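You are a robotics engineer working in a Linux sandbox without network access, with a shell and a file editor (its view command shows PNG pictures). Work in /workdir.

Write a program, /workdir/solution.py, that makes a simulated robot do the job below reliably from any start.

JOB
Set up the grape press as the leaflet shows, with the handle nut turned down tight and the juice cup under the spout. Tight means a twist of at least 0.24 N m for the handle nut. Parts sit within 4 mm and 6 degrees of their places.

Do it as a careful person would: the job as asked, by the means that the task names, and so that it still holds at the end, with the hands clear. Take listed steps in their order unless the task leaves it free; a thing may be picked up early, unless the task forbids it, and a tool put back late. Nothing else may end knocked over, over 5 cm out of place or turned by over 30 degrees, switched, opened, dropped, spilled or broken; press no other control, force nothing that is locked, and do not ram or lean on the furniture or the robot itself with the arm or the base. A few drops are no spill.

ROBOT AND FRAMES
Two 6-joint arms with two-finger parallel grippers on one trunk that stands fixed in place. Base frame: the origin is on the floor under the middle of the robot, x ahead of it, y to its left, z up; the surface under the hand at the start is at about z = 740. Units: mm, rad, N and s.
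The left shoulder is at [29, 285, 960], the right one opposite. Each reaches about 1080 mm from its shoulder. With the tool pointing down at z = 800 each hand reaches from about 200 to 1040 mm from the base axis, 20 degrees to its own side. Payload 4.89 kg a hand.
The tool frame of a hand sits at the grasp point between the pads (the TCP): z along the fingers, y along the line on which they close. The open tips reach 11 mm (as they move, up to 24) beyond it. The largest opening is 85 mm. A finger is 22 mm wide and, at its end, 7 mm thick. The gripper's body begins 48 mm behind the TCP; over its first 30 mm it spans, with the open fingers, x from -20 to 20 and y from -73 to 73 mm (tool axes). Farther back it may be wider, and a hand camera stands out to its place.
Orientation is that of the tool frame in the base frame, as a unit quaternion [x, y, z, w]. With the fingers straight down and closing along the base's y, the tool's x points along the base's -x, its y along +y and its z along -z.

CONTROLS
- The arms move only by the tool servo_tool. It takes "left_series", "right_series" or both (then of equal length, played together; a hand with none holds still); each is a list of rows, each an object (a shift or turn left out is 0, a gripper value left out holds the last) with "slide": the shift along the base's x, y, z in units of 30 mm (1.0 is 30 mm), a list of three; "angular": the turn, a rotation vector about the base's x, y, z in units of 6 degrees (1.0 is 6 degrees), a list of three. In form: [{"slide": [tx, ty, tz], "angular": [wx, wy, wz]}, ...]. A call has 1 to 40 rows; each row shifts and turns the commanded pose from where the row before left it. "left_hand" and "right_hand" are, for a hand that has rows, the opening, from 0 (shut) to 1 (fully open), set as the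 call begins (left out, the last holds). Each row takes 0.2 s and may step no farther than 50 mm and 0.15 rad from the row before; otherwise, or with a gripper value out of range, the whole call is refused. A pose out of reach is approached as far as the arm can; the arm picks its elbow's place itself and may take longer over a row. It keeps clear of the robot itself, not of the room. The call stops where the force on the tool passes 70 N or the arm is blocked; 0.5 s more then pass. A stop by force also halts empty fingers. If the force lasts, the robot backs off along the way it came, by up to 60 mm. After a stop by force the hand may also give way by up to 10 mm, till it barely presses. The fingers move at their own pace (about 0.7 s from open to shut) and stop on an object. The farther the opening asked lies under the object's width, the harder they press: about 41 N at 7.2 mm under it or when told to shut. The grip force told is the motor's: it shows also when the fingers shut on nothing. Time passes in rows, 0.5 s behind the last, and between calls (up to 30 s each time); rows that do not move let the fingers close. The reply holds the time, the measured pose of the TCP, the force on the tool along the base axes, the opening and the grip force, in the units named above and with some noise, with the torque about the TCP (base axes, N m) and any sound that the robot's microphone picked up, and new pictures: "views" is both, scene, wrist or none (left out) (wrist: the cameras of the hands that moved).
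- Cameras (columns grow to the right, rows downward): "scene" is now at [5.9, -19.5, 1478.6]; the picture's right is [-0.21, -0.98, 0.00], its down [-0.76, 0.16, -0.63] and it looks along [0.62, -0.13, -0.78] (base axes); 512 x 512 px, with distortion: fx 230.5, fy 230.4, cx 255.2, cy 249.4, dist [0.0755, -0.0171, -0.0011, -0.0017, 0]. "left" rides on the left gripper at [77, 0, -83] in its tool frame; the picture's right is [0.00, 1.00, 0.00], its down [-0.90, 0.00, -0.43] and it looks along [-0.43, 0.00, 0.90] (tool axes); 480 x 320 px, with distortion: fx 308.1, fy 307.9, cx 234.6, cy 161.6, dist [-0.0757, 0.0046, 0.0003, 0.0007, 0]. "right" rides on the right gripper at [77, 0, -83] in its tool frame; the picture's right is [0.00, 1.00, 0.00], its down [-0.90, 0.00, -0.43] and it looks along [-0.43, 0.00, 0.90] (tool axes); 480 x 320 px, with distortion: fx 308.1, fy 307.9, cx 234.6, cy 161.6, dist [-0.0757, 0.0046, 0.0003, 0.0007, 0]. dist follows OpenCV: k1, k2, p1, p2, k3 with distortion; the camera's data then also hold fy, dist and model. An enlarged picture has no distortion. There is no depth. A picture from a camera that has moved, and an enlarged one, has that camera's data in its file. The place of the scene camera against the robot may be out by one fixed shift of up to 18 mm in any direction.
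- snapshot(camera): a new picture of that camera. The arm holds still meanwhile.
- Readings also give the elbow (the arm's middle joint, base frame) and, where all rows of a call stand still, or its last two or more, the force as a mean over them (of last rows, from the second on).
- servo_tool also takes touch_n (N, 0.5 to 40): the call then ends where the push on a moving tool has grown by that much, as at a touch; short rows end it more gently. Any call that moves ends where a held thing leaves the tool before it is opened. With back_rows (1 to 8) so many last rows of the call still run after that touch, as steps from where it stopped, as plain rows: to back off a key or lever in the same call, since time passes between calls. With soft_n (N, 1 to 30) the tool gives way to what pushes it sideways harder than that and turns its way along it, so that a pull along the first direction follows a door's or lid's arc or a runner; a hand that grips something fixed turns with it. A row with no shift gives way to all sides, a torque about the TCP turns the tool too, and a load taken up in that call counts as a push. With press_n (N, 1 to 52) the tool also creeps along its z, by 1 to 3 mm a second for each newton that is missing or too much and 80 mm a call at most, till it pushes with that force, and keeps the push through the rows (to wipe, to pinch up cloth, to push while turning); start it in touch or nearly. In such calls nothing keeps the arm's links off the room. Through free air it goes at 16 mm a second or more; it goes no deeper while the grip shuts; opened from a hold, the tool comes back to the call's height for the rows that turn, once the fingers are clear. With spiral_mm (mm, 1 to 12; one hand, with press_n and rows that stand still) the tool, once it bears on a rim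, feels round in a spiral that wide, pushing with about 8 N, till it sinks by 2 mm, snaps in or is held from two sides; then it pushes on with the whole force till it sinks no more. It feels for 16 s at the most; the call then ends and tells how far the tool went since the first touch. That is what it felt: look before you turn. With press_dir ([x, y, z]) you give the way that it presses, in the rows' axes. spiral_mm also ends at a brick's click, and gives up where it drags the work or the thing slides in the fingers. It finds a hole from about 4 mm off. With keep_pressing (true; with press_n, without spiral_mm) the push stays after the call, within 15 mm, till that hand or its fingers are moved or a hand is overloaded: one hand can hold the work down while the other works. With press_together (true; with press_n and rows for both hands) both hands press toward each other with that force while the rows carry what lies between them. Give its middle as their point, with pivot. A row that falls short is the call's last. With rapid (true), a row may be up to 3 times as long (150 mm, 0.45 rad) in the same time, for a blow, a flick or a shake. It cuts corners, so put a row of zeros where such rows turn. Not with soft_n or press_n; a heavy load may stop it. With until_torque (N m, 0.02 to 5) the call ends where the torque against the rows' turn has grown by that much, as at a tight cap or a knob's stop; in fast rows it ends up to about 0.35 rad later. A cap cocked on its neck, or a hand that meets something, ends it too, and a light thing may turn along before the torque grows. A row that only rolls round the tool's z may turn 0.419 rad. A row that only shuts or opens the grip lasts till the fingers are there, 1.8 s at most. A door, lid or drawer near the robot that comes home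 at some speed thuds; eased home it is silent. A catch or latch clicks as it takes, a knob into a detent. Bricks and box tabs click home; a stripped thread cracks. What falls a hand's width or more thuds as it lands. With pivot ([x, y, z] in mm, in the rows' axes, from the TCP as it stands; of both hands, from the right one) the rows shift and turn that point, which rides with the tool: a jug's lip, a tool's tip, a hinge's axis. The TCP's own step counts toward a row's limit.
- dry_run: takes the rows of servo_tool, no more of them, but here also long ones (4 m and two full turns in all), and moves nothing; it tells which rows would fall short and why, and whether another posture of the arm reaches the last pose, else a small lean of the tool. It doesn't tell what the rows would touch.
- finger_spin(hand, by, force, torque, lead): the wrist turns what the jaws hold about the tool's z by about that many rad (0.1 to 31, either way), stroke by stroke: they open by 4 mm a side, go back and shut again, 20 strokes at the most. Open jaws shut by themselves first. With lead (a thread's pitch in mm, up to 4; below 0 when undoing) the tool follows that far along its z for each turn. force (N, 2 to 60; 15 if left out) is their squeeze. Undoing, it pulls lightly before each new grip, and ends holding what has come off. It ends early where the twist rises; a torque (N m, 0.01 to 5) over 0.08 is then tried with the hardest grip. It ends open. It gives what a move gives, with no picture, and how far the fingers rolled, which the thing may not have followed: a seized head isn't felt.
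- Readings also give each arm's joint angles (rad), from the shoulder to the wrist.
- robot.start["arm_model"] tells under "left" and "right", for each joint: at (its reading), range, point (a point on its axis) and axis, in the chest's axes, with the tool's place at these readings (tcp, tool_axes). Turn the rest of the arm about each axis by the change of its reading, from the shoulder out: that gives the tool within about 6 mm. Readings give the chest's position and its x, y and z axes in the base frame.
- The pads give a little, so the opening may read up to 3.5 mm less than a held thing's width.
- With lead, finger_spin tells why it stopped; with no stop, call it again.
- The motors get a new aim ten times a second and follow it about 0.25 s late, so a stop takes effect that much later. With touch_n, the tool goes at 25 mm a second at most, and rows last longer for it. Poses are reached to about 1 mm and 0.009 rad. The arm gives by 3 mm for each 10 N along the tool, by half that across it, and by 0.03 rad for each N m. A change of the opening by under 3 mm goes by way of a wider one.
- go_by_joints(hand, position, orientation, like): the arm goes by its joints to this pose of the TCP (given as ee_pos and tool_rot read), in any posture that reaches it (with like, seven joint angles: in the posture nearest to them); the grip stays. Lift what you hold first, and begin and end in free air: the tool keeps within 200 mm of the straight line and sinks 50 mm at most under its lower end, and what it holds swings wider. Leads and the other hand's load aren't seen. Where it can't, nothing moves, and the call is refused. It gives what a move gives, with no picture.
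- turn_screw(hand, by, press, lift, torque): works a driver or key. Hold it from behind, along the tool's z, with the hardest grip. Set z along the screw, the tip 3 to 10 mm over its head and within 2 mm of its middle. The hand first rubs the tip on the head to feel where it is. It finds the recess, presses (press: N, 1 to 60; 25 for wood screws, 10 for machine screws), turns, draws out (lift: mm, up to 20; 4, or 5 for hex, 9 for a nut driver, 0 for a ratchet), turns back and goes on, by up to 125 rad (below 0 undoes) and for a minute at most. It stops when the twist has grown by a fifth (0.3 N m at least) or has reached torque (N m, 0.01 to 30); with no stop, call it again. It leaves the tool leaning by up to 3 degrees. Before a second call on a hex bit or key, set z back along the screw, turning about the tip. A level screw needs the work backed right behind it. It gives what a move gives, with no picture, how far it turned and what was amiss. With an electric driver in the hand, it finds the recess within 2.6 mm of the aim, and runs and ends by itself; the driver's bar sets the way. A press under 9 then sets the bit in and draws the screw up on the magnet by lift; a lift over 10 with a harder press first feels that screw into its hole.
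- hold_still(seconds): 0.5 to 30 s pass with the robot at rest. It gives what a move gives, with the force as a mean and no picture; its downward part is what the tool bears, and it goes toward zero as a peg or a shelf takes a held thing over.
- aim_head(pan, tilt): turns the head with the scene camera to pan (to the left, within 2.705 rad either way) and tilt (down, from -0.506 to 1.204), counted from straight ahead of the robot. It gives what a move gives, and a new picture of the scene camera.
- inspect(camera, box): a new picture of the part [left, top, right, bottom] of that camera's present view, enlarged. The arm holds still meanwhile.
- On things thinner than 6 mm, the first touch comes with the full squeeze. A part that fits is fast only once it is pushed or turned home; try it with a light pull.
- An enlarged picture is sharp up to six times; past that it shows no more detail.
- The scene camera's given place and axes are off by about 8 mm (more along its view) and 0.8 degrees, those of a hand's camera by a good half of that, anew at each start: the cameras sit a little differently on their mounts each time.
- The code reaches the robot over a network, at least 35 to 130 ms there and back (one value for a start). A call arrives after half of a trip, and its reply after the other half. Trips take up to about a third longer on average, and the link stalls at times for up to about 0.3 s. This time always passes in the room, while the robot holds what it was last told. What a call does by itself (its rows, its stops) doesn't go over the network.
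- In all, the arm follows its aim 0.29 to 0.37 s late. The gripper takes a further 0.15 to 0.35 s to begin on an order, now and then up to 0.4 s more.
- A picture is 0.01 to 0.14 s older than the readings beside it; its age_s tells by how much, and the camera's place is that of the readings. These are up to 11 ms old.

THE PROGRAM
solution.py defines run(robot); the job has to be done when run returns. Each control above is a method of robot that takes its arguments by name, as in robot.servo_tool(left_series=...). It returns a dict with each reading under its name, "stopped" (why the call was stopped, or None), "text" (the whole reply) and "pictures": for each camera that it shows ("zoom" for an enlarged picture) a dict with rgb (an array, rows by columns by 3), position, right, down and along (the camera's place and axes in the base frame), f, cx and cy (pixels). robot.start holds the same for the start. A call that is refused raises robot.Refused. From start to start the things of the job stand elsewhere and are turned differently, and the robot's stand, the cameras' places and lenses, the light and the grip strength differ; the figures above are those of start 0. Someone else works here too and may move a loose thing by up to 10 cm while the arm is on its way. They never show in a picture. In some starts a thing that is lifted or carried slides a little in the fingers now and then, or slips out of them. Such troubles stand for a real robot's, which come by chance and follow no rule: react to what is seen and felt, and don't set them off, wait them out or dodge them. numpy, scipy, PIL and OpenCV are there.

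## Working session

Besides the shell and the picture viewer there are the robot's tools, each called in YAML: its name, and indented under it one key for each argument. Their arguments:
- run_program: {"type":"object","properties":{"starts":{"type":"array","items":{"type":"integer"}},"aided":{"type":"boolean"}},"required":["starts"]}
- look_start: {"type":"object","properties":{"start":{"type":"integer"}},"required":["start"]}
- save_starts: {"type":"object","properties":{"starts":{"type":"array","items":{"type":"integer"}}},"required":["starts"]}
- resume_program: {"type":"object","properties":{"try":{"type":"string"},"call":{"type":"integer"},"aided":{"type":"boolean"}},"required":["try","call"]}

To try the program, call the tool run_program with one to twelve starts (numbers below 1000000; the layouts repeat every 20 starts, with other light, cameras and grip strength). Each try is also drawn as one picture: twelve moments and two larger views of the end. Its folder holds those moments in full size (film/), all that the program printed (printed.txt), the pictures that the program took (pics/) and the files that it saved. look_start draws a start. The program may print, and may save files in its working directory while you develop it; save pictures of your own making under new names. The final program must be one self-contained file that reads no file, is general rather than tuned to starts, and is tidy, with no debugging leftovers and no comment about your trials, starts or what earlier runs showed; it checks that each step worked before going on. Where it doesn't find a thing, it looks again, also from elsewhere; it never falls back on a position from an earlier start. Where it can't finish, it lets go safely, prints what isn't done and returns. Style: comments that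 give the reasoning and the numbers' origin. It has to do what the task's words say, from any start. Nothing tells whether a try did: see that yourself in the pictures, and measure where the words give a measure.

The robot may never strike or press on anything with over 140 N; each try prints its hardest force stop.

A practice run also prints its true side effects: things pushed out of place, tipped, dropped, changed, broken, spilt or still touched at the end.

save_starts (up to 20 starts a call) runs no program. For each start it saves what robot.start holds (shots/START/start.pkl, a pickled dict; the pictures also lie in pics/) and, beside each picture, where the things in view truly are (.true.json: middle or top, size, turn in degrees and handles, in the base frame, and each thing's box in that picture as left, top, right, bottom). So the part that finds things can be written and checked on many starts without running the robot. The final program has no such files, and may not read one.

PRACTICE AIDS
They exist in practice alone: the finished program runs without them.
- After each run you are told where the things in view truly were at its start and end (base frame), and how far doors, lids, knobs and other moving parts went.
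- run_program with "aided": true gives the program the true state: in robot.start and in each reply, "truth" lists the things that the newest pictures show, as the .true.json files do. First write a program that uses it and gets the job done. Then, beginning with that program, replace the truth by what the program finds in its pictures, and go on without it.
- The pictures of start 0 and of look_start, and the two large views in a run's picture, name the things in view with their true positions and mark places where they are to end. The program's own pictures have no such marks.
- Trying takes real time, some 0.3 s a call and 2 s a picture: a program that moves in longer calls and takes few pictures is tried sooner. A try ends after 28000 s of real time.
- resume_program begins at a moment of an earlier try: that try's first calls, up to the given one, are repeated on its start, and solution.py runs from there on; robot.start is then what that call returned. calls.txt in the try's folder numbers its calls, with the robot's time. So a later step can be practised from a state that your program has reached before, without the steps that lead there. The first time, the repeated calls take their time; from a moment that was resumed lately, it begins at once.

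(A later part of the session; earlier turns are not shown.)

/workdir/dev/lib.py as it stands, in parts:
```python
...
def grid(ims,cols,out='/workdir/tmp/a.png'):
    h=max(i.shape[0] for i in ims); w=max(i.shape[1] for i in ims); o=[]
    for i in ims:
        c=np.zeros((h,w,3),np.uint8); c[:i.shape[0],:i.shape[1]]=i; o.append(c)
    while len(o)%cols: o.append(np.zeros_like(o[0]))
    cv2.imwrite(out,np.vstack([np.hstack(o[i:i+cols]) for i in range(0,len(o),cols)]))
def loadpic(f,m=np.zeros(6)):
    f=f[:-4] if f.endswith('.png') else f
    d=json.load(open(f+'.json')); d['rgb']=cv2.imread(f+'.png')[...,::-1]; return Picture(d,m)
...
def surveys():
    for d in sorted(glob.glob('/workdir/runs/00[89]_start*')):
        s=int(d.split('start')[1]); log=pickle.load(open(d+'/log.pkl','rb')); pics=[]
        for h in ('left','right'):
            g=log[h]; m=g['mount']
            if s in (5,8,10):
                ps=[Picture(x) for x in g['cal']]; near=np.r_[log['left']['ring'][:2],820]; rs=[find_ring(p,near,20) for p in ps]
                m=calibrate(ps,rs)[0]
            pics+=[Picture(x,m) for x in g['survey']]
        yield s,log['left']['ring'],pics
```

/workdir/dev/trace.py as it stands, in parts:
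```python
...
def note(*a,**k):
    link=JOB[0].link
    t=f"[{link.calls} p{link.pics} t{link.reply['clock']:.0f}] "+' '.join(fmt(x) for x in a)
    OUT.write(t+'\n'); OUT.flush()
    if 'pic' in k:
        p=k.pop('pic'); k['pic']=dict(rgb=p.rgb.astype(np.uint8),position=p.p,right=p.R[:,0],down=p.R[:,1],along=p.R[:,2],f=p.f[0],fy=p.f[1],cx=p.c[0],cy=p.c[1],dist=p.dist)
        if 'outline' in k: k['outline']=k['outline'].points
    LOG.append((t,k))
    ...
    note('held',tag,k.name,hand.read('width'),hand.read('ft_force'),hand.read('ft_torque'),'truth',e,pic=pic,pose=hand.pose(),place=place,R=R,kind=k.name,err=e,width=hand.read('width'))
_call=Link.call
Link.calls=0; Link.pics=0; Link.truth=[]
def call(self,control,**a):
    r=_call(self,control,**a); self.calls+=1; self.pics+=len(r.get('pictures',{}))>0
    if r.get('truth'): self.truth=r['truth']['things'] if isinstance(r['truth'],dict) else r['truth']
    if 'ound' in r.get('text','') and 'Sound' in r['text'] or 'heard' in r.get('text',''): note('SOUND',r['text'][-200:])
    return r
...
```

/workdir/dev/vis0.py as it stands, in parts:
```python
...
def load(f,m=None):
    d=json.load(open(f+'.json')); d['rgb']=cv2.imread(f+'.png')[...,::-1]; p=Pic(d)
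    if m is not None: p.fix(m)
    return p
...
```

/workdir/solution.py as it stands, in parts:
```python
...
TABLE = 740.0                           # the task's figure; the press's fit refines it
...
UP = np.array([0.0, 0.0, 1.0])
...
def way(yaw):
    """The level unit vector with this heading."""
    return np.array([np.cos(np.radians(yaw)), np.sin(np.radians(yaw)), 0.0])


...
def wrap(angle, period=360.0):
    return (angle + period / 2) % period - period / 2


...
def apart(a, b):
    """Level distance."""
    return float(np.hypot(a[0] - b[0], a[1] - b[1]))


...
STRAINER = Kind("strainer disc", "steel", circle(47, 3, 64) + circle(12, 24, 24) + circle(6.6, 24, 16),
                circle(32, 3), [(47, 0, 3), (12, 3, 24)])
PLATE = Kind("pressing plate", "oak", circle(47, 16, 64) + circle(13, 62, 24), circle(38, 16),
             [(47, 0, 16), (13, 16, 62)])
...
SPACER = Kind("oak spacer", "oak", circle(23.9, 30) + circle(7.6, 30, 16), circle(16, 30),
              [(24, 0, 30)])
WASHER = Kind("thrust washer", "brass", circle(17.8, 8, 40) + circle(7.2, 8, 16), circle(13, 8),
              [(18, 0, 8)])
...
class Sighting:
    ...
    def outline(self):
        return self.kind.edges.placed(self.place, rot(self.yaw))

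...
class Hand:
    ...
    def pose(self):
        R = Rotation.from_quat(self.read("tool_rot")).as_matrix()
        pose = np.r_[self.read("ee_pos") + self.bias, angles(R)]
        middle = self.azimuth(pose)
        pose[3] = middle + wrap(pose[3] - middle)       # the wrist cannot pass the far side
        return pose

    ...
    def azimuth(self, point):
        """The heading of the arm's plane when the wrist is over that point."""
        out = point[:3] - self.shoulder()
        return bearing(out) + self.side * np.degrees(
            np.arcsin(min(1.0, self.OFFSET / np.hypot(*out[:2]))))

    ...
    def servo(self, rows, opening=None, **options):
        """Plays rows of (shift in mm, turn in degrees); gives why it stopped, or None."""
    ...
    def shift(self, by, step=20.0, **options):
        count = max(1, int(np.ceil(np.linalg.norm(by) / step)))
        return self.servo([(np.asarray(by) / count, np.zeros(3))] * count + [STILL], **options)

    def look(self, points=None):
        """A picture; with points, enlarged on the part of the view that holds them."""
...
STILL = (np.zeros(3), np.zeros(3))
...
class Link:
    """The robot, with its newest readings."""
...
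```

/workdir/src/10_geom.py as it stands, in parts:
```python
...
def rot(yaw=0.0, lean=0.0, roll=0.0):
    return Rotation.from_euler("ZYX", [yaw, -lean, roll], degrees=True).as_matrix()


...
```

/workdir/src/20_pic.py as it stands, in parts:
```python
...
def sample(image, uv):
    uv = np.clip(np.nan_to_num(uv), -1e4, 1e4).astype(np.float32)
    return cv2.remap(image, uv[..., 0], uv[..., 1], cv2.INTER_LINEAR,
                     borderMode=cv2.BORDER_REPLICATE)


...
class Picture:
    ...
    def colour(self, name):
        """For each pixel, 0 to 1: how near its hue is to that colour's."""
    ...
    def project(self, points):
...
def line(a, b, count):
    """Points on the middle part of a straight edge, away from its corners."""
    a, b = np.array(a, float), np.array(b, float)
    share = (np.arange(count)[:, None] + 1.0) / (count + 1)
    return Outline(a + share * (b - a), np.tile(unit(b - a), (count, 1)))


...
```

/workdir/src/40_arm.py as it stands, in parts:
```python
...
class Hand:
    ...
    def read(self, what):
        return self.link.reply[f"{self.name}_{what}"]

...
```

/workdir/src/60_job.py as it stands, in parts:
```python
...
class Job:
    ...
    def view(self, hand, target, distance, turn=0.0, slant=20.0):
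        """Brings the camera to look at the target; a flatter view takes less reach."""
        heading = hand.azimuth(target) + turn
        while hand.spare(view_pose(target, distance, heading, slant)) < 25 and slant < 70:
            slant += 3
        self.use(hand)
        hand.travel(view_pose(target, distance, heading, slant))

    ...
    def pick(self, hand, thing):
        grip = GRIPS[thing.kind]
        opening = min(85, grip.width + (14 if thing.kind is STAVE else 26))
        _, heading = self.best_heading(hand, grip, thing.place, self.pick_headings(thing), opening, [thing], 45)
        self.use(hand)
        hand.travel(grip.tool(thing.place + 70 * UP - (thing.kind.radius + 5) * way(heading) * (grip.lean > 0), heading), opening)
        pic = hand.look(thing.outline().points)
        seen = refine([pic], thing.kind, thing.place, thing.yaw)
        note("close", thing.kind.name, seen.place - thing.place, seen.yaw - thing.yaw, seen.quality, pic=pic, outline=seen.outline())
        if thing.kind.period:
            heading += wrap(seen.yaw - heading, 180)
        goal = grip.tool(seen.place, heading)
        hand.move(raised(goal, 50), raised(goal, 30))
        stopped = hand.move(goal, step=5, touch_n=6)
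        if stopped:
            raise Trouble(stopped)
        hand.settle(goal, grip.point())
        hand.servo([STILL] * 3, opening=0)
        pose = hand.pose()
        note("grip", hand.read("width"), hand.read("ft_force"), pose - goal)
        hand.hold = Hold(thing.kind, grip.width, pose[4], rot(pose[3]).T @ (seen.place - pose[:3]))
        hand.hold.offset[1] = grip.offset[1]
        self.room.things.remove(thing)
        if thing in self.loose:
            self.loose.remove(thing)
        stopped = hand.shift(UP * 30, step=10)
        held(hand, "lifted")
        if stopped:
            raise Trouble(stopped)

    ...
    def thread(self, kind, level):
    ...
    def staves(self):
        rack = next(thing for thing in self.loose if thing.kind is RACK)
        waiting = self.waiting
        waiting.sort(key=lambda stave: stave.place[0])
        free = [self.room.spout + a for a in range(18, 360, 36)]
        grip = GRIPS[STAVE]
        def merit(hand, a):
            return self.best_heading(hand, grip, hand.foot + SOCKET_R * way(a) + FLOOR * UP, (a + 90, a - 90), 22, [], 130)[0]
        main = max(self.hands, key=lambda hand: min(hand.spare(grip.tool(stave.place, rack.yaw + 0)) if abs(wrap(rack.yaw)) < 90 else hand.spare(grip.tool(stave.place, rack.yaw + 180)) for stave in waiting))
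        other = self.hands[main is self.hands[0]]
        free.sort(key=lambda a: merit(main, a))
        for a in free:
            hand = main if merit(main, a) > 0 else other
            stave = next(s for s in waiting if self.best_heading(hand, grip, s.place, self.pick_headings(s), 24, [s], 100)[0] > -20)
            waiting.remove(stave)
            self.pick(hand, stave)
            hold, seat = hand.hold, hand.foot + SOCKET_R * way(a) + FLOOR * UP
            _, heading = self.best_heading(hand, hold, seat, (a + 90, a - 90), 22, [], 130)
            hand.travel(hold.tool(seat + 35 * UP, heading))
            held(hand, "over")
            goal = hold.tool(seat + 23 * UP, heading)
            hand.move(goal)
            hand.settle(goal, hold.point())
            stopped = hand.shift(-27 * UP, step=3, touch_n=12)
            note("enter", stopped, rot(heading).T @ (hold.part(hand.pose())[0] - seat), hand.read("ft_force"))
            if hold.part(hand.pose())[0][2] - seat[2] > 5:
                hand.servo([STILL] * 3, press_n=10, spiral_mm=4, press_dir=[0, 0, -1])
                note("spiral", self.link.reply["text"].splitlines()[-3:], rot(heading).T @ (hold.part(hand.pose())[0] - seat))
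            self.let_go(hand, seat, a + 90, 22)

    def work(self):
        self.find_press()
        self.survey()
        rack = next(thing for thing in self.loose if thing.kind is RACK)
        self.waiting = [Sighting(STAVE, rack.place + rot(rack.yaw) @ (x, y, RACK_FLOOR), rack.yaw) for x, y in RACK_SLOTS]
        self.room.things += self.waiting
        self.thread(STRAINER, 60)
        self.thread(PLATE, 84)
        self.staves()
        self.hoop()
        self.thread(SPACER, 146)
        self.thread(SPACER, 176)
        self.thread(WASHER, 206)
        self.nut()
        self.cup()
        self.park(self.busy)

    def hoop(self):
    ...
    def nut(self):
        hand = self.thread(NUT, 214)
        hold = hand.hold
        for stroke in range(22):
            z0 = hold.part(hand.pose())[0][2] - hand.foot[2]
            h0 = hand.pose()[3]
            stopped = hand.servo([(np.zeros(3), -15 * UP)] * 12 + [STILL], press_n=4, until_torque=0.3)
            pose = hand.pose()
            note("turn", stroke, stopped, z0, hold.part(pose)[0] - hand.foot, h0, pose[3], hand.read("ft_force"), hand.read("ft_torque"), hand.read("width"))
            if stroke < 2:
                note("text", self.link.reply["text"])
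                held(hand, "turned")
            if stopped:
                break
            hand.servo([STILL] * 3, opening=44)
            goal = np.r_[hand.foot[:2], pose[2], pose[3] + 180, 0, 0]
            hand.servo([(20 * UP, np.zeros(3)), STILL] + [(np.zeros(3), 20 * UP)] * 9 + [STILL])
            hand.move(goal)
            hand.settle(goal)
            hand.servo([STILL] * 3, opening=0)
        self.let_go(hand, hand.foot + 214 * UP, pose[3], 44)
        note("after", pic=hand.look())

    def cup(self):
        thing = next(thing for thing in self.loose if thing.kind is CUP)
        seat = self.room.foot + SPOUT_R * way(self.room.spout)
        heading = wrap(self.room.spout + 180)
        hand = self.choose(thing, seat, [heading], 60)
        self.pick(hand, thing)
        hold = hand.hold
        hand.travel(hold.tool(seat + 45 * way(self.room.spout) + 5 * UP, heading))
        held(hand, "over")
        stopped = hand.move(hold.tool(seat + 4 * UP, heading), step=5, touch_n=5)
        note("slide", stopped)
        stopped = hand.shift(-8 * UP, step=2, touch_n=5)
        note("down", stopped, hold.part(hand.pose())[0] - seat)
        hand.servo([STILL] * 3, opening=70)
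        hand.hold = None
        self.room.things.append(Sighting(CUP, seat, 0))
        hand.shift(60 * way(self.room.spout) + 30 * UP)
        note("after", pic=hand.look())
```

```bash
cd /workdir && python - <<'E'
exec(open('/workdir/dev/lib.py').read())
fs=sorted(f for f in glob.glob('runs/015_start0/pics/*.png') if '000_' not in f); print(fs)
p=loadpic(fs[1])
# find the leaflet plane that makes the pan's rim a circle
red=p.colour('red')>0.3; m=cv2.morphologyEx(red.astype(np.uint8),cv2.MORPH_CLOSE,np.ones((9,9),np.uint8))
c=max(cv2.findContours(m,cv2.RETR_EXTERNAL,cv2.CHAIN_APPROX_NONE)[0],key=len)[:,0].astype(float)
p0=loadpic(fs[0])
def plane(t,yaw):
    u=rot(yaw)@np.array([0,-1,0.]); v=rot(yaw)@np.array([np.sin(np.radians(t)),0,np.cos(np.radians(t))]); return np.array([935,-255,802.]),u,v
def to2(pic,uv,t,yaw):
    O,u,v=plane(t,yaw); n=np.cross(u,v); d=np.c_[(uv-pic.c)/pic.f,np.ones(len(uv))]@pic.R.T
    P=pic.p+d*(((O-pic.p)@n)/(d@n))[:,None]; return np.c_[(P-O)@u,(P-O)@v]
for t in (10,15,20,25):
  for yaw in (-3,3):
    q=to2(p,c,t,yaw); r=least_squares(lambda x:np.hypot((q[:,0]-x[0])/x[2],(q[:,1]-x[1])/x[3])-1,[*q.mean(0),22,22],loss='cauchy',f_scale=0.01); print(t,yaw,r.x)
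ims=[]
t,yaw=15,0
q=to2(p,c,t,yaw); x=least_squares(lambda x:np.hypot((q[:,0]-x[0])/x[2],(q[:,1]-x[1])/x[3])-1,[*q.mean(0),22,22],loss='cauchy',f_scale=0.01).x
O,u,v=plane(t,yaw); a,b=np.meshgrid(np.arange(-120,120,.3),np.arange(120,-170,-.3))
P=O+(x[0]+a*x[2]/94)[...,None]*u+(x[1]+b*x[3]/94)[...,None]*v
im=sample(p.rgb,p.project(P))[...,::-1].astype(np.uint8).copy()
for r in range(-150,121,10): cv2.line(im,(480,int((120-r)/.3)),(500+20*(r%50==0),int((120-r)/.3)),(255,0,0))
grid([im,cv2.resize(np.vstack([cv2.imread(f)[::-1,::-1] for f in fs[2:]]),None,fx=1.2,fy=1.2)],2)
E
```

```text
['runs/015_start0/pics/005_right.png', 'runs/015_start0/pics/006_zoom.png', 'runs/015_start0/pics/007_zoom.png', 'runs/015_start0/pics/008_zoom.png']
10 -3 [ 32.93 -11.85  23.61  25.91]
10 3 [ 33.18 -14.27  24.58  26.69]
15 -3 [ 32.89 -11.17  23.47  24.97]
15 3 [ 33.19 -13.13  24.23  25.73]
20 -3 [ 32.85 -10.66  23.36  24.3 ]
20 3 [ 33.06 -12.55  24.06  24.83]
25 -3 [ 32.8  -10.29  23.27  23.89]
25 3 [ 32.96 -12.07  23.91  24.26]
```

View /workdir/tmp/a.png

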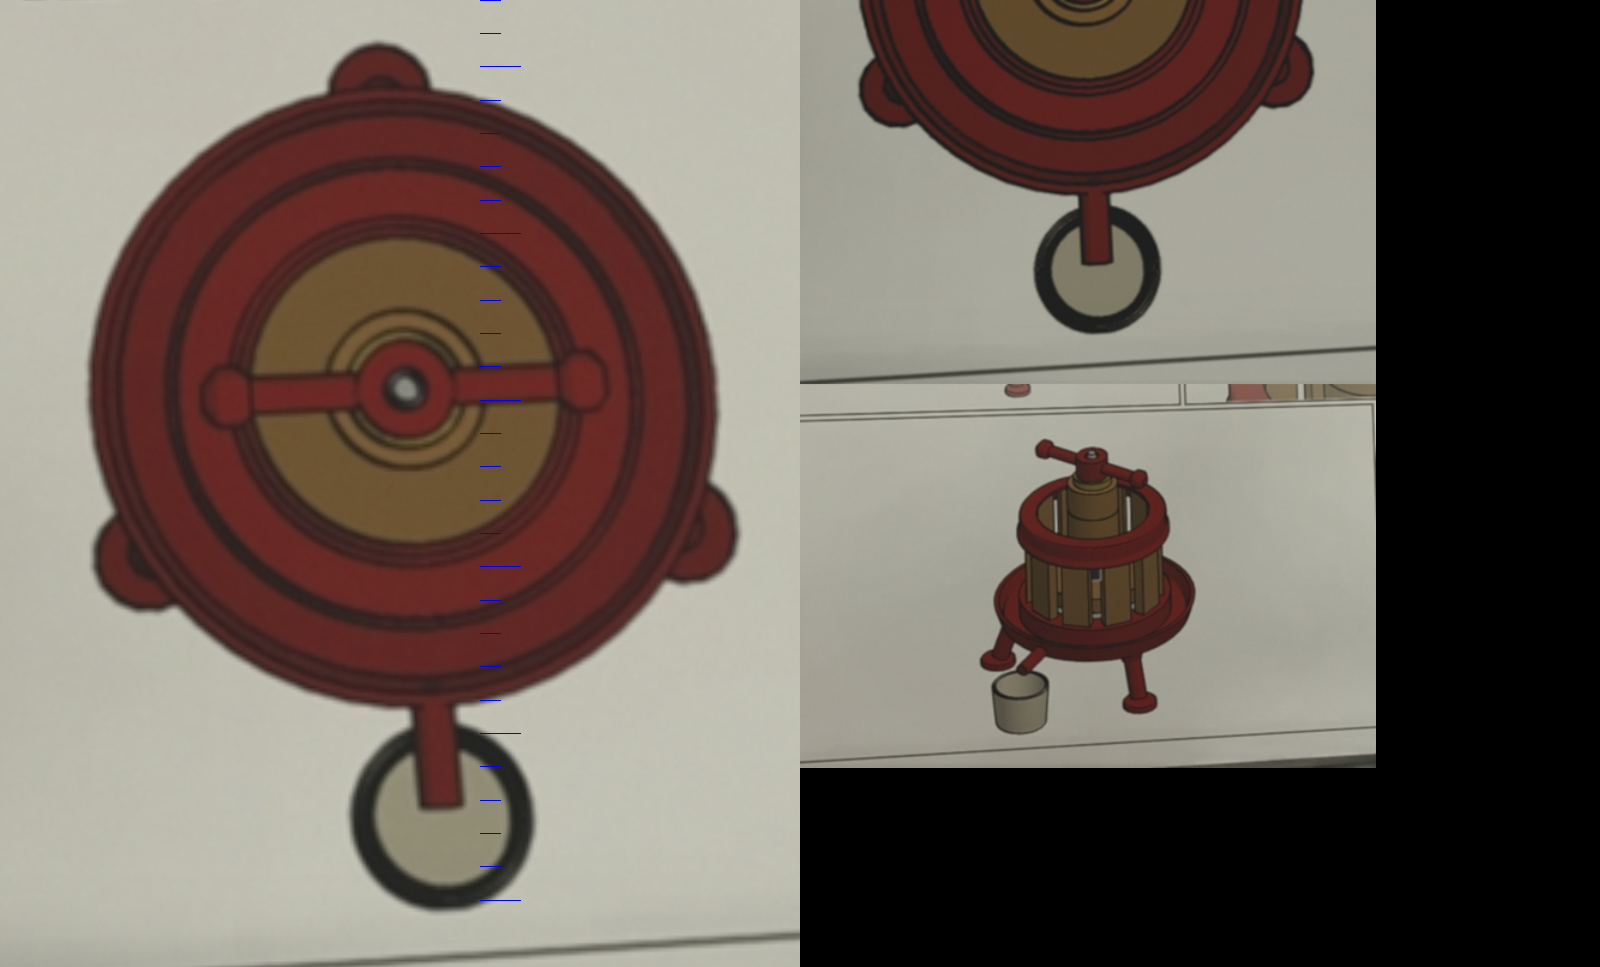

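```bash
cd /workdir && cp src/60_job.py tmp/job_v1.py && python - <<'E'
s=open('/workdir/src/60_job.py').read()
s=s.replace('''        note("close", thing.kind.name,''','''        note("close", thing.kind.name, "truth", true_offset(thing.kind, seen.place),''')
s=s.replace("pic=pic, outline=seen.outline())","pic=pic, outline=seen.outline(), kind=thing.kind.name, place=seen.place, yaw=seen.yaw, err=true_offset(thing.kind, seen.place))")
s=s.replace('''        if thing.kind.period:
            heading += wrap(seen''','''        e = true_offset(thing.kind, seen.place)
        if e is not None and np.linalg.norm(e) > 6:
            note("MOVED", e)
            thing.place = np.r_[seen.place[:2] + e[:2], thing.place[2]]
            return self.pick(hand, thing)
        if thing.kind.period:
            heading += wrap(seen''')
s=s.replace('''            self.pick(hand, stave)
            hold, seat''','''            self.attempt(self.stave, hand, stave, a)

    def attempt(self, f, *a):
        try:
            f(*a)
        except Trouble as t:
            hand = self.busy
            note("TROUBLE", str(t)[:150], hand.pose() - np.r_[self.room.foot, 0, 0, 0], hand.read("width"))
            print("TROUBLE", hand.hold and hand.hold.kind.name, str(t)[-110:-45], self.link.calls)
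            kind = hand.hold and hand.hold.kind
            hand.servo([STILL] * 5, opening=60)
            hand.hold = None
            at = np.r_[hand.pose()[:2], TABLE]
            hand.shift(UP * 60 - 40 * way(hand.azimuth(at)))
            self.view(hand, at, 420)
            note("dropped", pic=hand.look())
            if kind:
                note("lies", [(t["centre"], t.get("size")) for t in self.link.truth if t["name"] == kind.name and apart(t["centre"], at) < 120 and t["centre"][2] not in (801, 855)], at)

    def stave(self, hand, stave, a):
            self.pick(hand, stave)
            hold, seat''')
for c in ("self.thread(STRAINER, 60)","self.thread(PLATE, 84)","self.thread(SPACER, 146)","self.thread(SPACER, 176)","self.thread(WASHER, 206)"):
    s=s.replace("        "+c+"\n","        self.attempt(self.thread, "+c[12:]+"\n")
s=s.replace("        self.hoop()\n","        self.attempt(self.hoop)\n").replace("        self.nut()\n","        self.attempt(self.nut)\n").replace("        self.cup()\n","        self.attempt(self.cup)\n")
s=s.replace("for stroke in range(22):","for stroke in range(1):")
s=s.replace('''            if stopped:
                break
            hand.servo([STILL] * 3, opening=44)''','''            if True:
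                break
            hand.servo([STILL] * 3, opening=44)''')
s=s.replace("SPOUT_R * way(self.room.spout)","125.5 * way(self.room.spout)")
open('/workdir/src/60_job.py','w').write(s)
s=open('/workdir/dev/trace.py').read()
s=s.replace("_call=Link.call",'''def true_offset(k,place):
    T=[t for t in JOB[0].link.truth if t['name']==k.name]
    return min((np.array(t['centre'])-place-[0,0,k.height/2] for t in T),key=np.linalg.norm) if T else None
_call=Link.call''')
s=s.replace("note('SOUND',r['text'][-200:])","note('SOUND',[l for l in r['text'].splitlines() if 'heard' in l])")
open('/workdir/dev/trace.py','w').write(s)
E
cat src/*.py dev/trace.py > solution.py; python -c "import solution"
```

```text
(no output)
```

run_program:
  starts: [2,3,4,5,6,7,9,10,11,12]
  aided: true

```text
start 2: the program ran to its end; ended at 662 s after 352 calls; force stops 0; side effects: none; picture: runs/016_start2/film.png
truly, at the start (base frame, mm): strainer disc middle [637.0, 72.0, 752.0], turned 80.0 degrees; pressing plate middle [714.0, -305.0, 771.0], turned 94.0 degrees; oak spacer middle [832.0, 212.0, 755.0], turned -140.0 degrees; oak spacer middle [617.0, -34.0, 755.0], turned 75.0 degrees; thrust washer middle [628.0, -352.0, 744.0], turned 4.0 degrees; oak stave middle [743.0, 141.0, 801.0], turned 178.0 degrees; oak stave middle [782.0, 139.0, 801.0], turned 178.0 degrees; oak stave middle [822.0, 137.0, 801.0], turned 178.0 degrees; oak stave middle [862.0, 136.0, 801.0], turned 178.0 degrees; oak stave middle [902.0, 134.0, 801.0], turned 178.0 degrees; oak stave middle [740.0, 89.0, 801.0], turned 178.0 degrees; oak stave middle [780.0, 87.0, 801.0], turned 178.0 degrees; oak stave middle [820.0, 85.0, 801.0], turned 178.0 degrees; oak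 stave middle [860.0, 84.0, 801.0], turned 178.0 degrees; oak stave middle [900.0, 82.0, 801.0], turned 178.0 degrees; basket hoop middle [884.0, -286.0, 751.0], turned 82.0 degrees
truly, at the end (base frame, mm): strainer disc middle [831.0, -90.0, 812.0], turned 73.0 degrees; pressing plate middle [831.0, -90.0, 855.0], turned 94.0 degrees; oak spacer middle [830.0, -90.0, 931.0], turned -160.0 degrees; oak spacer middle [830.0, -89.0, 901.0], turned 74.0 degrees; thrust washer middle [627.0, -352.0, 744.0], turned 4.0 degrees; oak stave middle [886.0, -108.0, 855.0], turned -108.0 degrees; oak stave middle [774.0, -72.0, 855.0], turned 72.0 degrees; oak stave middle [795.0, -42.0, 855.0], turned -144.0 degrees; oak stave middle [865.0, -42.0, 855.0], turned 144.0 degrees; oak stave middle [796.0, -137.0, 855.0], turned 144.0 degrees; oak stave middle [865.0, -138.0, 855.0], turned -144.0 degrees; oak stave middle [886.0, -72.0, 855.0], turned 108.0 degrees; oak stave middle [830.0, -149.0, 855.0], turned -180.0 degrees; oak stave middle [774.0, -108.0, 855.0], turned 108.0 degrees; oak stave middle [830.0, -31.0, 855.0], turned -180.0 degrees; basket hoop middle [886.0, -300.0, 751.0], turned 82.0 degrees
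TROUBLE basket hoop  way: stopped in row 14 (right hand): the held thing left the too 247
TROUBLE thrust washer  way: stopped in row 10 (right hand): the held thing left the too 307
done 352 661.9 49

start 3: the program ran to its end; ended at 681 s after 354 calls; force stops 0; side effects: none; picture: runs/016_start3/film.png
truly, at the start (base frame, mm): strainer disc middle [469.0, 17.0, 752.0], turned -142.0 degrees; pressing plate middle [540.0, -433.0, 771.0], turned -92.0 degrees; oak spacer middle [707.0, 98.0, 755.0], turned 153.0 degrees; oak spacer middle [454.0, -136.0, 755.0], turned 25.0 degrees; thrust washer middle [454.0, -228.0, 744.0], turned 125.0 degrees; oak stave middle [613.0, 1.0, 801.0], turned -174.0 degrees; oak stave middle [653.0, 6.0, 801.0], turned -174.0 degrees; oak stave middle [692.0, 10.0, 801.0], turned -174.0 degrees; oak stave middle [732.0, 14.0, 801.0], turned -174.0 degrees; oak stave middle [772.0, 19.0, 801.0], turned -174.0 degrees; oak stave middle [618.0, -50.0, 801.0], turned -174.0 degrees; oak stave middle [658.0, -46.0, 801.0], turned -174.0 degrees; oak stave middle [698.0, -42.0, 801.0], turned -174.0 degrees; oak stave middle [738.0, -37.0, 801.0], turned -174.0 degrees; oak stave middle [778.0, -33.0, 801.0], turned -174.0 degrees; basket hoop middle [706.0, -421.0, 751.0], turned 87.0 degrees
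truly, at the end (base frame, mm): strainer disc middle [679.0, -190.0, 812.0], turned -151.0 degrees; pressing plate middle [680.0, -191.0, 855.0], turned -73.0 degrees; oak spacer middle [680.0, -190.0, 901.0], turned 148.0 degrees; oak spacer middle [528.0, -156.0, 755.0], turned 21.0 degrees; thrust washer middle [680.0, -191.0, 920.0], turned 122.0 degrees; oak stave middle [625.0, -208.0, 855.0], turned 108.0 degrees; oak stave middle [645.0, -237.0, 855.0], turned 144.0 degrees; oak stave middle [680.0, -249.0, 855.0], turned -180.0 degrees; oak stave middle [736.0, -172.0, 855.0], turned 108.0 degrees; oak stave middle [625.0, -172.0, 855.0], turned -108.0 degrees; oak stave middle [715.0, -238.0, 855.0], turned -144.0 degrees; oak stave middle [646.0, -143.0, 855.0], turned -144.0 degrees; oak stave middle [680.0, -131.0, 855.0], turned -180.0 degrees; basket hoop middle [682.0, -191.0, 902.0], turned 106.0 degrees; juice cup middle [462.0, -149.0, 766.0], turned -146.0 degrees; handle nut middle [680.0, -190.0, 975.0], turned 99.0 degrees
done 354 681.0 50

start 4: the program ran to its end; ended at 107 s after 41 calls; force stops 0; side effects: none; picture: runs/016_start4/film.png
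truly, at the start (base frame, mm): strainer disc middle [474.0, 211.0, 752.0], turned -153.0 degrees; pressing plate middle [555.0, -265.0, 771.0], turned 90.0 degrees; oak spacer middle [473.0, 97.0, 755.0], turned 84.0 degrees; oak spacer middle [441.0, 19.0, 755.0], turned 91.0 degrees; thrust washer middle [502.0, -117.0, 744.0], turned -164.0 degrees; oak stave middle [603.0, 267.0, 801.0], turned 167.0 degrees; oak stave middle [642.0, 258.0, 801.0], turned 167.0 degrees; oak stave middle [681.0, 249.0, 801.0], turned 167.0 degrees; oak stave middle [720.0, 240.0, 801.0], turned 167.0 degrees; oak stave middle [759.0, 231.0, 801.0], turned 167.0 degrees; oak stave middle [591.0, 216.0, 801.0], turned 167.0 degrees; oak stave middle [630.0, 207.0, 801.0], turned 167.0 degrees; oak stave middle [669.0, 198.0, 801.0], turned 167.0 degrees; oak stave middle [708.0, 189.0, 801.0], turned 167.0 degrees; oak stave middle [747.0, 181.0, 801.0], turned 167.0 degrees; basket hoop middle [715.0, -259.0, 751.0], turned -159.0 degrees
truly, at the end (base frame, mm): strainer disc middle [474.0, 211.0, 752.0], turned -153.0 degrees; pressing plate middle [555.0, -265.0, 771.0], turned 90.0 degrees; oak spacer middle [473.0, 97.0, 755.0], turned 84.0 degrees; oak spacer middle [441.0, 19.0, 755.0], turned 91.0 degrees; thrust washer middle [502.0, -117.0, 744.0], turned -164.0 degrees; oak stave middle [603.0, 267.0, 801.0], turned 167.0 degrees; oak stave middle [642.0, 258.0, 801.0], turned 167.0 degrees; oak stave middle [681.0, 249.0, 801.0], turned 167.0 degrees; oak stave middle [720.0, 240.0, 801.0], turned 167.0 degrees; oak stave middle [759.0, 231.0, 801.0], turned 167.0 degrees; oak stave middle [591.0, 216.0, 801.0], turned 167.0 degrees; oak stave middle [630.0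, 207.0, 801.0], turned 167.0 degrees; oak stave middle [669.0, 198.0, 801.0], turned 167.0 degrees; oak stave middle [708.0, 189.0, 801.0], turned 167.0 degrees; oak stave middle [747.0, 181.0, 801.0], turned 167.0 degrees; basket hoop middle [715.0, -259.0, 751.0], turned -159.0 degrees
FAILED Trouble('not found: juice cup')

start 5: the program ran to its end; ended at 653 s after 342 calls; force stops 0; side effects: none; picture: runs/016_start5/film.png
truly, at the start (base frame, mm): strainer disc middle [634.0, 219.0, 752.0], turned 103.0 degrees; pressing plate middle [705.0, -265.0, 771.0], turned 90.0 degrees; oak spacer middle [629.0, 115.0, 755.0], turned 72.0 degrees; oak spacer middle [608.0, -10.0, 755.0], turned 155.0 degrees; thrust washer middle [626.0, -82.0, 744.0], turned 147.0 degrees; oak stave middle [750.0, 213.0, 801.0], turned 168.0 degrees; oak stave middle [789.0, 205.0, 801.0], turned 168.0 degrees; oak stave middle [828.0, 196.0, 801.0], turned 168.0 degrees; oak stave middle [867.0, 188.0, 801.0], turned 168.0 degrees; oak stave middle [906.0, 180.0, 801.0], turned 168.0 degrees; oak stave middle [739.0, 162.0, 801.0], turned 168.0 degrees; oak stave middle [778.0, 154.0, 801.0], turned 168.0 degrees; oak stave middle [817.0, 145.0, 801.0], turned 168.0 degrees; oak stave middle [856.0, 137.0, 801.0], turned 168.0 degrees; oak stave middle [895.0, 129.0, 801.0], turned 168.0 degrees; basket hoop middle [863.0, -245.0, 751.0], turned 108.0 degrees
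truly, at the end (base frame, mm): pressing plate middle [830.0, -39.0, 855.0], turned 115.0 degrees; oak spacer middle [830.0, -40.0, 901.0], turned 70.0 degrees; oak spacer middle [612.0, -12.0, 755.0], turned 165.0 degrees; thrust washer middle [625.0, -82.0, 744.0], turned 144.0 degrees; oak stave middle [886.0, -58.0, 855.0], turned -108.0 degrees; oak stave middle [886.0, -22.0, 855.0], turned 108.0 degrees; oak stave middle [796.0, 7.0, 855.0], turned -144.0 degrees; oak stave middle [830.0, 18.0, 855.0], turned -180.0 degrees; oak stave middle [795.0, -88.0, 855.0], turned 144.0 degrees; oak stave middle [865.0, -88.0, 855.0], turned -144.0 degrees; oak stave middle [775.0, -22.0, 855.0], turned 72.0 degrees; oak stave middle [830.0, -99.0, 855.0], turned 180.0 degrees; oak stave middle [774.0, -58.0, 855.0], turned 108.0 degrees; oak stave middle [865.0, 8.0, 855.0], turned 144.0 degrees; basket hoop middle [832.0, -42.0, 902.0], turned 127.0 degrees; juice cup middle [708.0, -40.0, 761.0], turned 52.0 degrees
TROUBLE oak spacer  way: stopped in row 12 (right hand): the held thing left the too 271
TROUBLE thrust washer s way: stopped in row 1 (right hand): the held thing left the too 303
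done 342 653.1 48

start 6: the program ran to its end; ended at 699 s after 340 calls; force stops 0; side effects: none; picture: runs/016_start6/film.png
truly, at the start (base frame, mm): strainer disc middle [503.0, 263.0, 752.0], turned 91.0 degrees; pressing plate middle [607.0, -216.0, 771.0], turned 106.0 degrees; oak spacer middle [509.0, 126.0, 755.0], turned -17.0 degrees; oak spacer middle [551.0, 41.0, 755.0], turned 90.0 degrees; thrust washer middle [520.0, -33.0, 744.0], turned -55.0 degrees; oak stave middle [624.0, 282.0, 801.0], turned -173.0 degrees; oak stave middle [663.0, 287.0, 801.0], turned -173.0 degrees; oak stave middle [703.0, 292.0, 801.0], turned -173.0 degrees; oak stave middle [743.0, 296.0, 801.0], turned -173.0 degrees; oak stave middle [782.0, 301.0, 801.0], turned -173.0 degrees; oak stave middle [630.0, 231.0, 801.0], turned -173.0 degrees; oak stave middle [669.0, 235.0, 801.0], turned -173.0 degrees; oak stave middle [709.0, 240.0, 801.0], turned -173.0 degrees; oak stave middle [749.0, 245.0, 801.0], turned -173.0 degrees; oak stave middle [789.0, 249.0, 801.0], turned -173.0 degrees; basket hoop middle [759.0, -190.0, 751.0], turned 96.0 degrees
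truly, at the end (base frame, mm): strainer disc middle [730.0, 9.0, 812.0], turned 71.0 degrees; pressing plate middle [730.0, 10.0, 855.0], turned 126.0 degrees; oak spacer middle [730.0, 10.0, 931.0], turned -16.0 degrees; oak spacer middle [730.0, 10.0, 901.0], turned 100.0 degrees; thrust washer middle [730.0, 11.0, 950.0], turned -45.0 degrees; oak stave middle [786.0, -8.0, 855.0], turned 72.0 degrees; oak stave middle [674.0, 28.0, 855.0], turned 72.0 degrees; oak stave middle [730.0, 68.0, 855.0], turned -180.0 degrees; oak stave middle [730.0, -49.0, 855.0], turned -180.0 degrees; oak stave middle [765.0, -38.0, 855.0], turned -144.0 degrees; oak stave middle [696.0, 57.0, 855.0], turned -144.0 degrees; oak stave middle [674.0, -8.0, 855.0], turned 108.0 degrees; oak stave middle [765.0, 57.0, 855.0], turned 144.0 degrees; oak stave middle [695.0, -38.0, 855.0], turned 144.0 degrees; basket hoop middle [731.0, 8.0, 902.0], turned 75.0 degrees; juice cup middle [607.0, 10.0, 761.0], turned 134.0 degrees
done 340 698.7 49

start 7: the program ran to its end; ended at 647 s after 326 calls; force stops 0; side effects: none; picture: runs/016_start7/film.png
truly, at the start (base frame, mm): strainer disc middle [590.0, 104.0, 752.0], turned 77.0 degrees; pressing plate middle [659.0, -381.0, 771.0], turned 98.0 degrees; oak spacer middle [611.0, -64.0, 755.0], turned 96.0 degrees; oak spacer middle [542.0, -77.0, 755.0], turned -91.0 degrees; thrust washer middle [598.0, -193.0, 744.0], turned 112.0 degrees; oak stave middle [702.0, 125.0, 801.0], turned -163.0 degrees; oak stave middle [740.0, 136.0, 801.0], turned -163.0 degrees; oak stave middle [778.0, 148.0, 801.0], turned -163.0 degrees; oak stave middle [816.0, 159.0, 801.0], turned -163.0 degrees; oak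 stave middle [855.0, 171.0, 801.0], turned -163.0 degrees; oak stave middle [716.0, 75.0, 801.0], turned -163.0 degrees; oak stave middle [755.0, 86.0, 801.0], turned -163.0 degrees; oak stave middle [793.0, 98.0, 801.0], turned -163.0 degrees; oak stave middle [831.0, 109.0, 801.0], turned -163.0 degrees; oak stave middle [870.0, 121.0, 801.0], turned -163.0 degrees; basket hoop middle [845.0, -355.0, 751.0], turned 92.0 degrees
truly, at the end (base frame, mm): strainer disc middle [781.0, -140.0, 812.0], turned 67.0 degrees; pressing plate middle [781.0, -140.0, 855.0], turned 118.0 degrees; oak spacer middle [781.0, -140.0, 901.0], turned 86.0 degrees; oak spacer middle [780.0, -140.0, 931.0], turned -102.0 degrees; thrust washer middle [780.0, -141.0, 950.0], turned 112.0 degrees; oak stave middle [815.0, -188.0, 855.0], turned -144.0 degrees; oak stave middle [780.0, -199.0, 855.0], turned 180.0 degrees; oak stave middle [724.0, -122.0, 855.0], turned 72.0 degrees; oak stave middle [724.0, -158.0, 855.0], turned 108.0 degrees; oak stave middle [815.0, -92.0, 855.0], turned 144.0 degrees; oak stave middle [836.0, -158.0, 855.0], turned -108.0 degrees; oak stave middle [836.0, -122.0, 855.0], turned 108.0 degrees; oak stave middle [746.0, -92.0, 855.0], turned -144.0 degrees; oak stave middle [746.0, -188.0, 855.0], turned 144.0 degrees; basket hoop middle [781.0, -140.0, 901.0], turned 101.0 degrees; juice cup middle [662.0, -140.0, 761.0], turned 91.0 degrees
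done 326 647.2 48

start 9: the program ran to its end; ended at 681 s after 384 calls; force stops 0; side effects: none; picture: runs/016_start9/film.png
truly, at the start (base frame, mm): strainer disc middle [530.0, 169.0, 752.0], turned 102.0 degrees; pressing plate middle [579.0, -322.0, 771.0], turned 91.0 degrees; oak spacer middle [544.0, -74.0, 755.0], turned -178.0 degrees; oak spacer middle [533.0, -2.0, 755.0], turned -14.0 degrees; thrust washer middle [492.0, -149.0, 744.0], turned 87.0 degrees; oak stave middle [647.0, 110.0, 801.0], turned -167.0 degrees; oak stave middle [686.0, 119.0, 801.0], turned -167.0 degrees; oak stave middle [725.0, 128.0, 801.0], turned -167.0 degrees; oak stave middle [764.0, 136.0, 801.0], turned -167.0 degrees; oak stave middle [803.0, 145.0, 801.0], turned -167.0 degrees; oak stave middle [658.0, 59.0, 801.0], turned -167.0 degrees; oak stave middle [697.0, 68.0, 801.0], turned -167.0 degrees; oak stave middle [736.0, 77.0, 801.0], turned -167.0 degrees; oak stave middle [775.0, 86.0, 801.0], turned -167.0 degrees; oak stave middle [814.0, 94.0, 801.0], turned -167.0 degrees; basket hoop middle [746.0, -298.0, 751.0], turned -106.0 degrees
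truly, at the end (base frame, mm): strainer disc middle [731.0, -90.0, 812.0], turned 78.0 degrees; pressing plate middle [731.0, -90.0, 855.0], turned 107.0 degrees; oak spacer middle [730.0, -90.0, 901.0], turned 160.0 degrees; oak spacer middle [730.0, -90.0, 931.0], turned -26.0 degrees; thrust washer middle [729.0, -90.0, 950.0], turned 107.0 degrees; oak stave middle [786.0, -108.0, 855.0], turned 72.0 degrees; oak stave middle [675.0, -72.0, 855.0], turned 72.0 degrees; oak stave middle [786.0, -72.0, 855.0], turned 108.0 degrees; oak stave middle [730.0, -149.0, 855.0], turned 180.0 degrees; oak stave middle [765.0, -42.0, 855.0], turned 144.0 degrees; oak stave middle [765.0, -138.0, 855.0], turned -144.0 degrees; oak stave middle [696.0, -43.0, 855.0], turned -144.0 degrees; oak stave middle [675.0, -108.0, 855.0], turned 108.0 degrees; oak stave middle [730.0, -31.0, 855.0], turned 180.0 degrees; oak stave middle [696.0, -137.0, 855.0], turned 144.0 degrees; basket hoop middle [733.0, -90.0, 902.0], turned -87.0 degrees
done 384 681.2 44

start 10: the program ran to its end; ended at 731 s after 370 calls; force stops 0; side effects: none; picture: runs/016_start10/film.png
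truly, at the start (base frame, mm): strainer disc middle [598.0, 152.0, 752.0], turned -101.0 degrees; pressing plate middle [648.0, -320.0, 771.0], turned 175.0 degrees; oak spacer middle [865.0, 245.0, 755.0], turned 120.0 degrees; oak spacer middle [614.0, -58.0, 755.0], turned 90.0 degrees; thrust washer middle [538.0, -355.0, 744.0], turned 117.0 degrees; oak stave middle [695.0, 151.0, 801.0], turned -180.0 degrees; oak stave middle [735.0, 151.0, 801.0], turned -180.0 degrees; oak stave middle [775.0, 151.0, 801.0], turned -180.0 degrees; oak stave middle [815.0, 151.0, 801.0], turned -180.0 degrees; oak stave middle [855.0, 151.0, 801.0], turned -180.0 degrees; oak stave middle [695.0, 99.0, 801.0], turned -180.0 degrees; oak stave middle [735.0, 99.0, 801.0], turned -180.0 degrees; oak stave middle [775.0, 99.0, 801.0], turned -180.0 degrees; oak stave middle [815.0, 99.0, 801.0], turned -180.0 degrees; oak stave middle [855.0, 99.0, 801.0], turned -180.0 degrees; basket hoop middle [804.0, -371.0, 751.0], turned 175.0 degrees
truly, at the end (base frame, mm): strainer disc middle [780.0, -89.0, 812.0], turned -121.0 degrees; pressing plate middle [781.0, -90.0, 855.0], turned -173.0 degrees; oak spacer middle [781.0, -90.0, 931.0], turned 90.0 degrees; oak spacer middle [781.0, -90.0, 901.0], turned 91.0 degrees; thrust washer middle [780.0, -90.0, 950.0], turned 147.0 degrees; oak stave middle [836.0, -108.0, 855.0], turned -108.0 degrees; oak stave middle [836.0, -72.0, 855.0], turned 108.0 degrees; oak stave middle [746.0, -42.0, 855.0], turned -144.0 degrees; oak stave middle [745.0, -138.0, 855.0], turned 144.0 degrees; oak stave middle [815.0, -138.0, 855.0], turned -144.0 degrees; oak stave middle [724.0, -72.0, 855.0], turned 72.0 degrees; oak stave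 middle [780.0, -149.0, 855.0], turned -180.0 degrees; oak stave middle [724.0, -108.0, 855.0], turned 108.0 degrees; oak stave middle [815.0, -42.0, 855.0], turned 144.0 degrees; basket hoop middle [781.0, -90.0, 901.0], turned -155.0 degrees; juice cup middle [655.0, -92.0, 761.0], turned 6.0 degrees
done 370 730.9 50

start 11: the program ran to its end; ended at 730 s after 394 calls; force stops 0; side effects: none; picture: runs/016_start11/film.png
truly, at the start (base frame, mm): strainer disc middle [489.0, 137.0, 752.0], turned 175.0 degrees; pressing plate middle [561.0, -323.0, 771.0], turned 106.0 degrees; oak spacer middle [464.0, 32.0, 755.0], turned 115.0 degrees; oak spacer middle [488.0, -59.0, 755.0], turned 104.0 degrees; thrust washer middle [438.0, -138.0, 744.0], turned 20.0 degrees; oak stave middle [588.0, 197.0, 801.0], turned 178.0 degrees; oak stave middle [628.0, 195.0, 801.0], turned 178.0 degrees; oak stave middle [668.0, 194.0, 801.0], turned 178.0 degrees; oak stave middle [708.0, 192.0, 801.0], turned 178.0 degrees; oak stave middle [748.0, 191.0, 801.0], turned 178.0 degrees; oak stave middle [586.0, 145.0, 801.0], turned 178.0 degrees; oak stave middle [626.0, 144.0, 801.0], turned 178.0 degrees; oak stave middle [666.0, 142.0, 801.0], turned 178.0 degrees; oak stave middle [706.0, 140.0, 801.0], turned 178.0 degrees; oak stave middle [746.0, 139.0, 801.0], turned 178.0 degrees; basket hoop middle [715.0, -317.0, 751.0], turned 85.0 degrees
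truly, at the end (base frame, mm): strainer disc middle [681.0, -90.0, 812.0], turned 165.0 degrees; pressing plate middle [680.0, -89.0, 855.0], turned 126.0 degrees; oak spacer middle [680.0, -91.0, 931.0], turned 95.0 degrees; oak spacer middle [680.0, -89.0, 901.0], turned 94.0 degrees; thrust washer middle [679.0, -90.0, 950.0], turned 20.0 degrees; oak stave middle [736.0, -109.0, 855.0], turned 72.0 degrees; oak stave middle [645.0, -42.0, 855.0], turned -144.0 degrees; oak stave middle [680.0, -149.0, 855.0], turned -180.0 degrees; oak stave middle [680.0, -31.0, 855.0], turned -180.0 degrees; oak stave middle [645.0, -138.0, 855.0], turned 144.0 degrees; oak stave middle [715.0, -138.0, 855.0], turned -144.0 degrees; oak stave middle [624.0, -72.0, 855.0], turned 72.0 degrees; oak stave middle [736.0, -72.0, 855.0], turned 108.0 degrees; oak stave middle [624.0, -108.0, 855.0], turned 108.0 degrees; oak stave middle [715.0, -42.0, 855.0], turned 144.0 degrees; basket hoop middle [769.0, -281.0, 751.0], turned 86.0 degrees
done 394 729.5 47

start 12: the program ran to its end; ended at 668 s after 364 calls; force stops 0; side effects: none; picture: runs/016_start12/film.png
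truly, at the start (base frame, mm): strainer disc middle [587.0, 209.0, 752.0], turned 86.0 degrees; pressing plate middle [645.0, -289.0, 771.0], turned 96.0 degrees; oak spacer middle [581.0, 113.0, 755.0], turned 81.0 degrees; oak spacer middle [567.0, 5.0, 755.0], turned -83.0 degrees; thrust washer middle [609.0, -60.0, 744.0], turned 18.0 degrees; oak stave middle [715.0, 261.0, 801.0], turned 155.0 degrees; oak stave middle [751.0, 244.0, 801.0], turned 155.0 degrees; oak stave middle [787.0, 228.0, 801.0], turned 155.0 degrees; oak stave middle [824.0, 211.0, 801.0], turned 155.0 degrees; oak stave middle [860.0, 194.0, 801.0], turned 155.0 degrees; oak stave middle [693.0, 214.0, 801.0], turned 155.0 degrees; oak stave middle [729.0, 197.0, 801.0], turned 155.0 degrees; oak stave middle [766.0, 180.0, 801.0], turned 155.0 degrees; oak stave middle [802.0, 164.0, 801.0], turned 155.0 degrees; oak stave middle [838.0, 147.0, 801.0], turned 155.0 degrees; basket hoop middle [846.0, -255.0, 751.0], turned 90.0 degrees
truly, at the end (base frame, mm): pressing plate middle [780.0, -39.0, 855.0], turned 116.0 degrees; oak spacer middle [781.0, -40.0, 931.0], turned 61.0 degrees; oak spacer middle [780.0, -39.0, 901.0], turned -93.0 degrees; thrust washer middle [780.0, -40.0, 950.0], turned 18.0 degrees; oak stave middle [815.0, -88.0, 855.0], turned -144.0 degrees; oak stave middle [836.0, -22.0, 855.0], turned 108.0 degrees; oak stave middle [724.0, -58.0, 855.0], turned 108.0 degrees; oak stave middle [780.0, 20.0, 855.0], turned -180.0 degrees; oak stave middle [746.0, -87.0, 855.0], turned 144.0 degrees; oak stave middle [836.0, -58.0, 855.0], turned -108.0 degrees; oak stave middle [724.0, -22.0, 855.0], turned 72.0 degrees; oak stave middle [746.0, 8.0, 855.0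], turned -144.0 degrees; oak stave middle [780.0, -99.0, 855.0], turned -180.0 degrees; oak stave middle [815.0, 8.0, 855.0], turned 144.0 degrees; basket hoop middle [757.0, -258.0, 751.0], turned 86.0 degrees; juice cup middle [658.0, -40.0, 761.0], turned 105.0 degrees
done 364 668.0 48
```

```bash
cd /workdir && cat > tmp/st.py <<'E'
exec(open('/workdir/dev/lib.py').read())
for d in sorted(glob.glob(f'runs/{sys.argv[1]}_*')):
    L=pickle.load(open(d+'/log.pkl','rb')); print('==',d)
    for t,k in L:
        if any(w in t for w in ('MOVED','TROUBLE','lies','SOUND')): print('  ',t[:230].replace('the commanded pose is now the measured one',''))
        if ' held ' in t and k['err'] is not None and k['kind']!='basket hoop' and np.linalg.norm(k['err'])>2.3: print('  ',t[:50],k['err'].round(1))
E
python tmp/st.py 016
```

```text
== runs/016_start10
   [269 p56 t541] down stopped in row 11 (right hand): the force on the tool changed by as much as was asked; the commanded pose now lies on the row's line, as far along as the tool got [-0.4  0.2  0.3] [ 1.3 -0.1  0.4] [-0.1 -0.1 -0
   [366 p75 t722] down stopped in row 5 (right hand): the force on the tool changed by as much as was asked; the commanded pose now lies on the row's line, as far along as the tool got [ 0.5 -2.1  0.2]
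== runs/016_start11
   [55 p19 t121] enter stopped in row 5 (left hand): the force on the tool changed by as much as was asked; the commanded pose now lies on the row's line, as far along as the tool got [  0.1  -0.  235.8] [ 0.1  0.  -1.3]
   [57 p19 t139] down stopped in row 22 (left hand): the force on the tool changed by as much as was asked; the commanded pose now lies on the row's line, as far along as the tool got [-0.1  0.8  0.3] [ 0.  -0.8  1.2]
   [186 p40 t368] enter stopped in row 5 (left hand): the force on the tool changed by as much as was asked; the commanded pose now lies on the row's line, as far along as the tool got [ 0.2 -0.1 18.7] [-0.2  0.4 -1. ]
   [200 p42 t407] held lifted oak stave 10.00 [ 0.2 - [ 2.4 -0.7 -0.7]
   [282 p56 t549] down stopped in row 9 (right hand): the force on the tool changed by as much as was asked; the commanded pose now lies on the row's line, as far along as the tool got [1.7 0.1 9.6] [-0.1  0.6 -1.2] [0. 0. 0.]
   [308 p61 t588] down stopped in row 19 (right hand): the force on the tool changed by as much as was asked; the commanded pose now lies on the row's line, as far along as the tool got [ 0.   0.5 -0. ] [ 0.7 -0.8  0.5]
== runs/016_start12
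   [271 p56 t508] down stopped in row 10 (right hand): the force on the tool changed by as much as was asked; the commanded pose now lies on the row's line, as far along as the tool got [-0.9  0.2  7.1] [-0.3 -0.8  0.5] [ 0. -0.  0.]
   [360 p75 t659] down stopped in row 5 (right hand): the force on the tool changed by as much as was asked; the commanded pose now lies on the row's line, as far along as the tool got [-0.5 -0.3  0.3]
== runs/016_start2
   [42 p18 t104] held lifted strainer disc 23.30 [-0. [ 3.8  0.4 -0.2]
   [44 p19 t109] held over strainer disc 23.30 [-0.4  [ 4.   0.3 -0.9]
   [46 p19 t111] enter stopped in row 3 (left hand): the force on the tool changed by as much as was asked; the commanded pose now lies on the row's line, as far along as the tool got [  0.1   0.7 240.1] [ 0.2 -0.2 -2.1]
   [48 p19 t125] down stopped in row 22 (left hand): the force on the tool changed by as much as was asked; the commanded pose now lies on the row's line, as far along as the tool got [-2.1  1.6  0.9] [0.3 0.4 0. ]
   [62 p22 t148] held over pressing plate 26.10 [-0.1 [ 2.2 -0.1 -1.1]
   [69 p22 t162] down stopped in row 31 (left hand): the force on the tool changed by as much as was asked; the commanded pose now lies on the row's line, as far along as the tool got [-0.5  0.5  1.2] [-0.5  0.2 -2.1]
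   [163 p40 t339] held over oak stave 10.00 [ 0.3 -0. [ 2.5 -0.3 -4.8]
   [170 p40 t348] enter stopped in row 8 (left hand): the force on the tool changed by as much as was asked; the commanded pose now lies on the row's line, as far along as the tool got [-2.5 -0.4  4.8] [ 0.7 -0.1  1.6]
   [247 p54 t483] SOUND ['heard: thud']
   [247 p54 t483] TROUBLE the right arm was stopped on its way: stopped in row 14 (right hand): the held thing left the tool;  [  35.1 -187.8  287.5    6.9   35.8    0.2] 0.00Traceback (most recent call last):
  File "/workdir/tmp/st.py", line 6, in <module>
    if ' held ' in t and k['err'] is not None and k['kind']!='basket hoop' and np.linalg.norm(k['err'])>2.3: print('  ',t[:50],k['err'].round(1))
                         ~^^^^^^^
KeyError: 'err'
```

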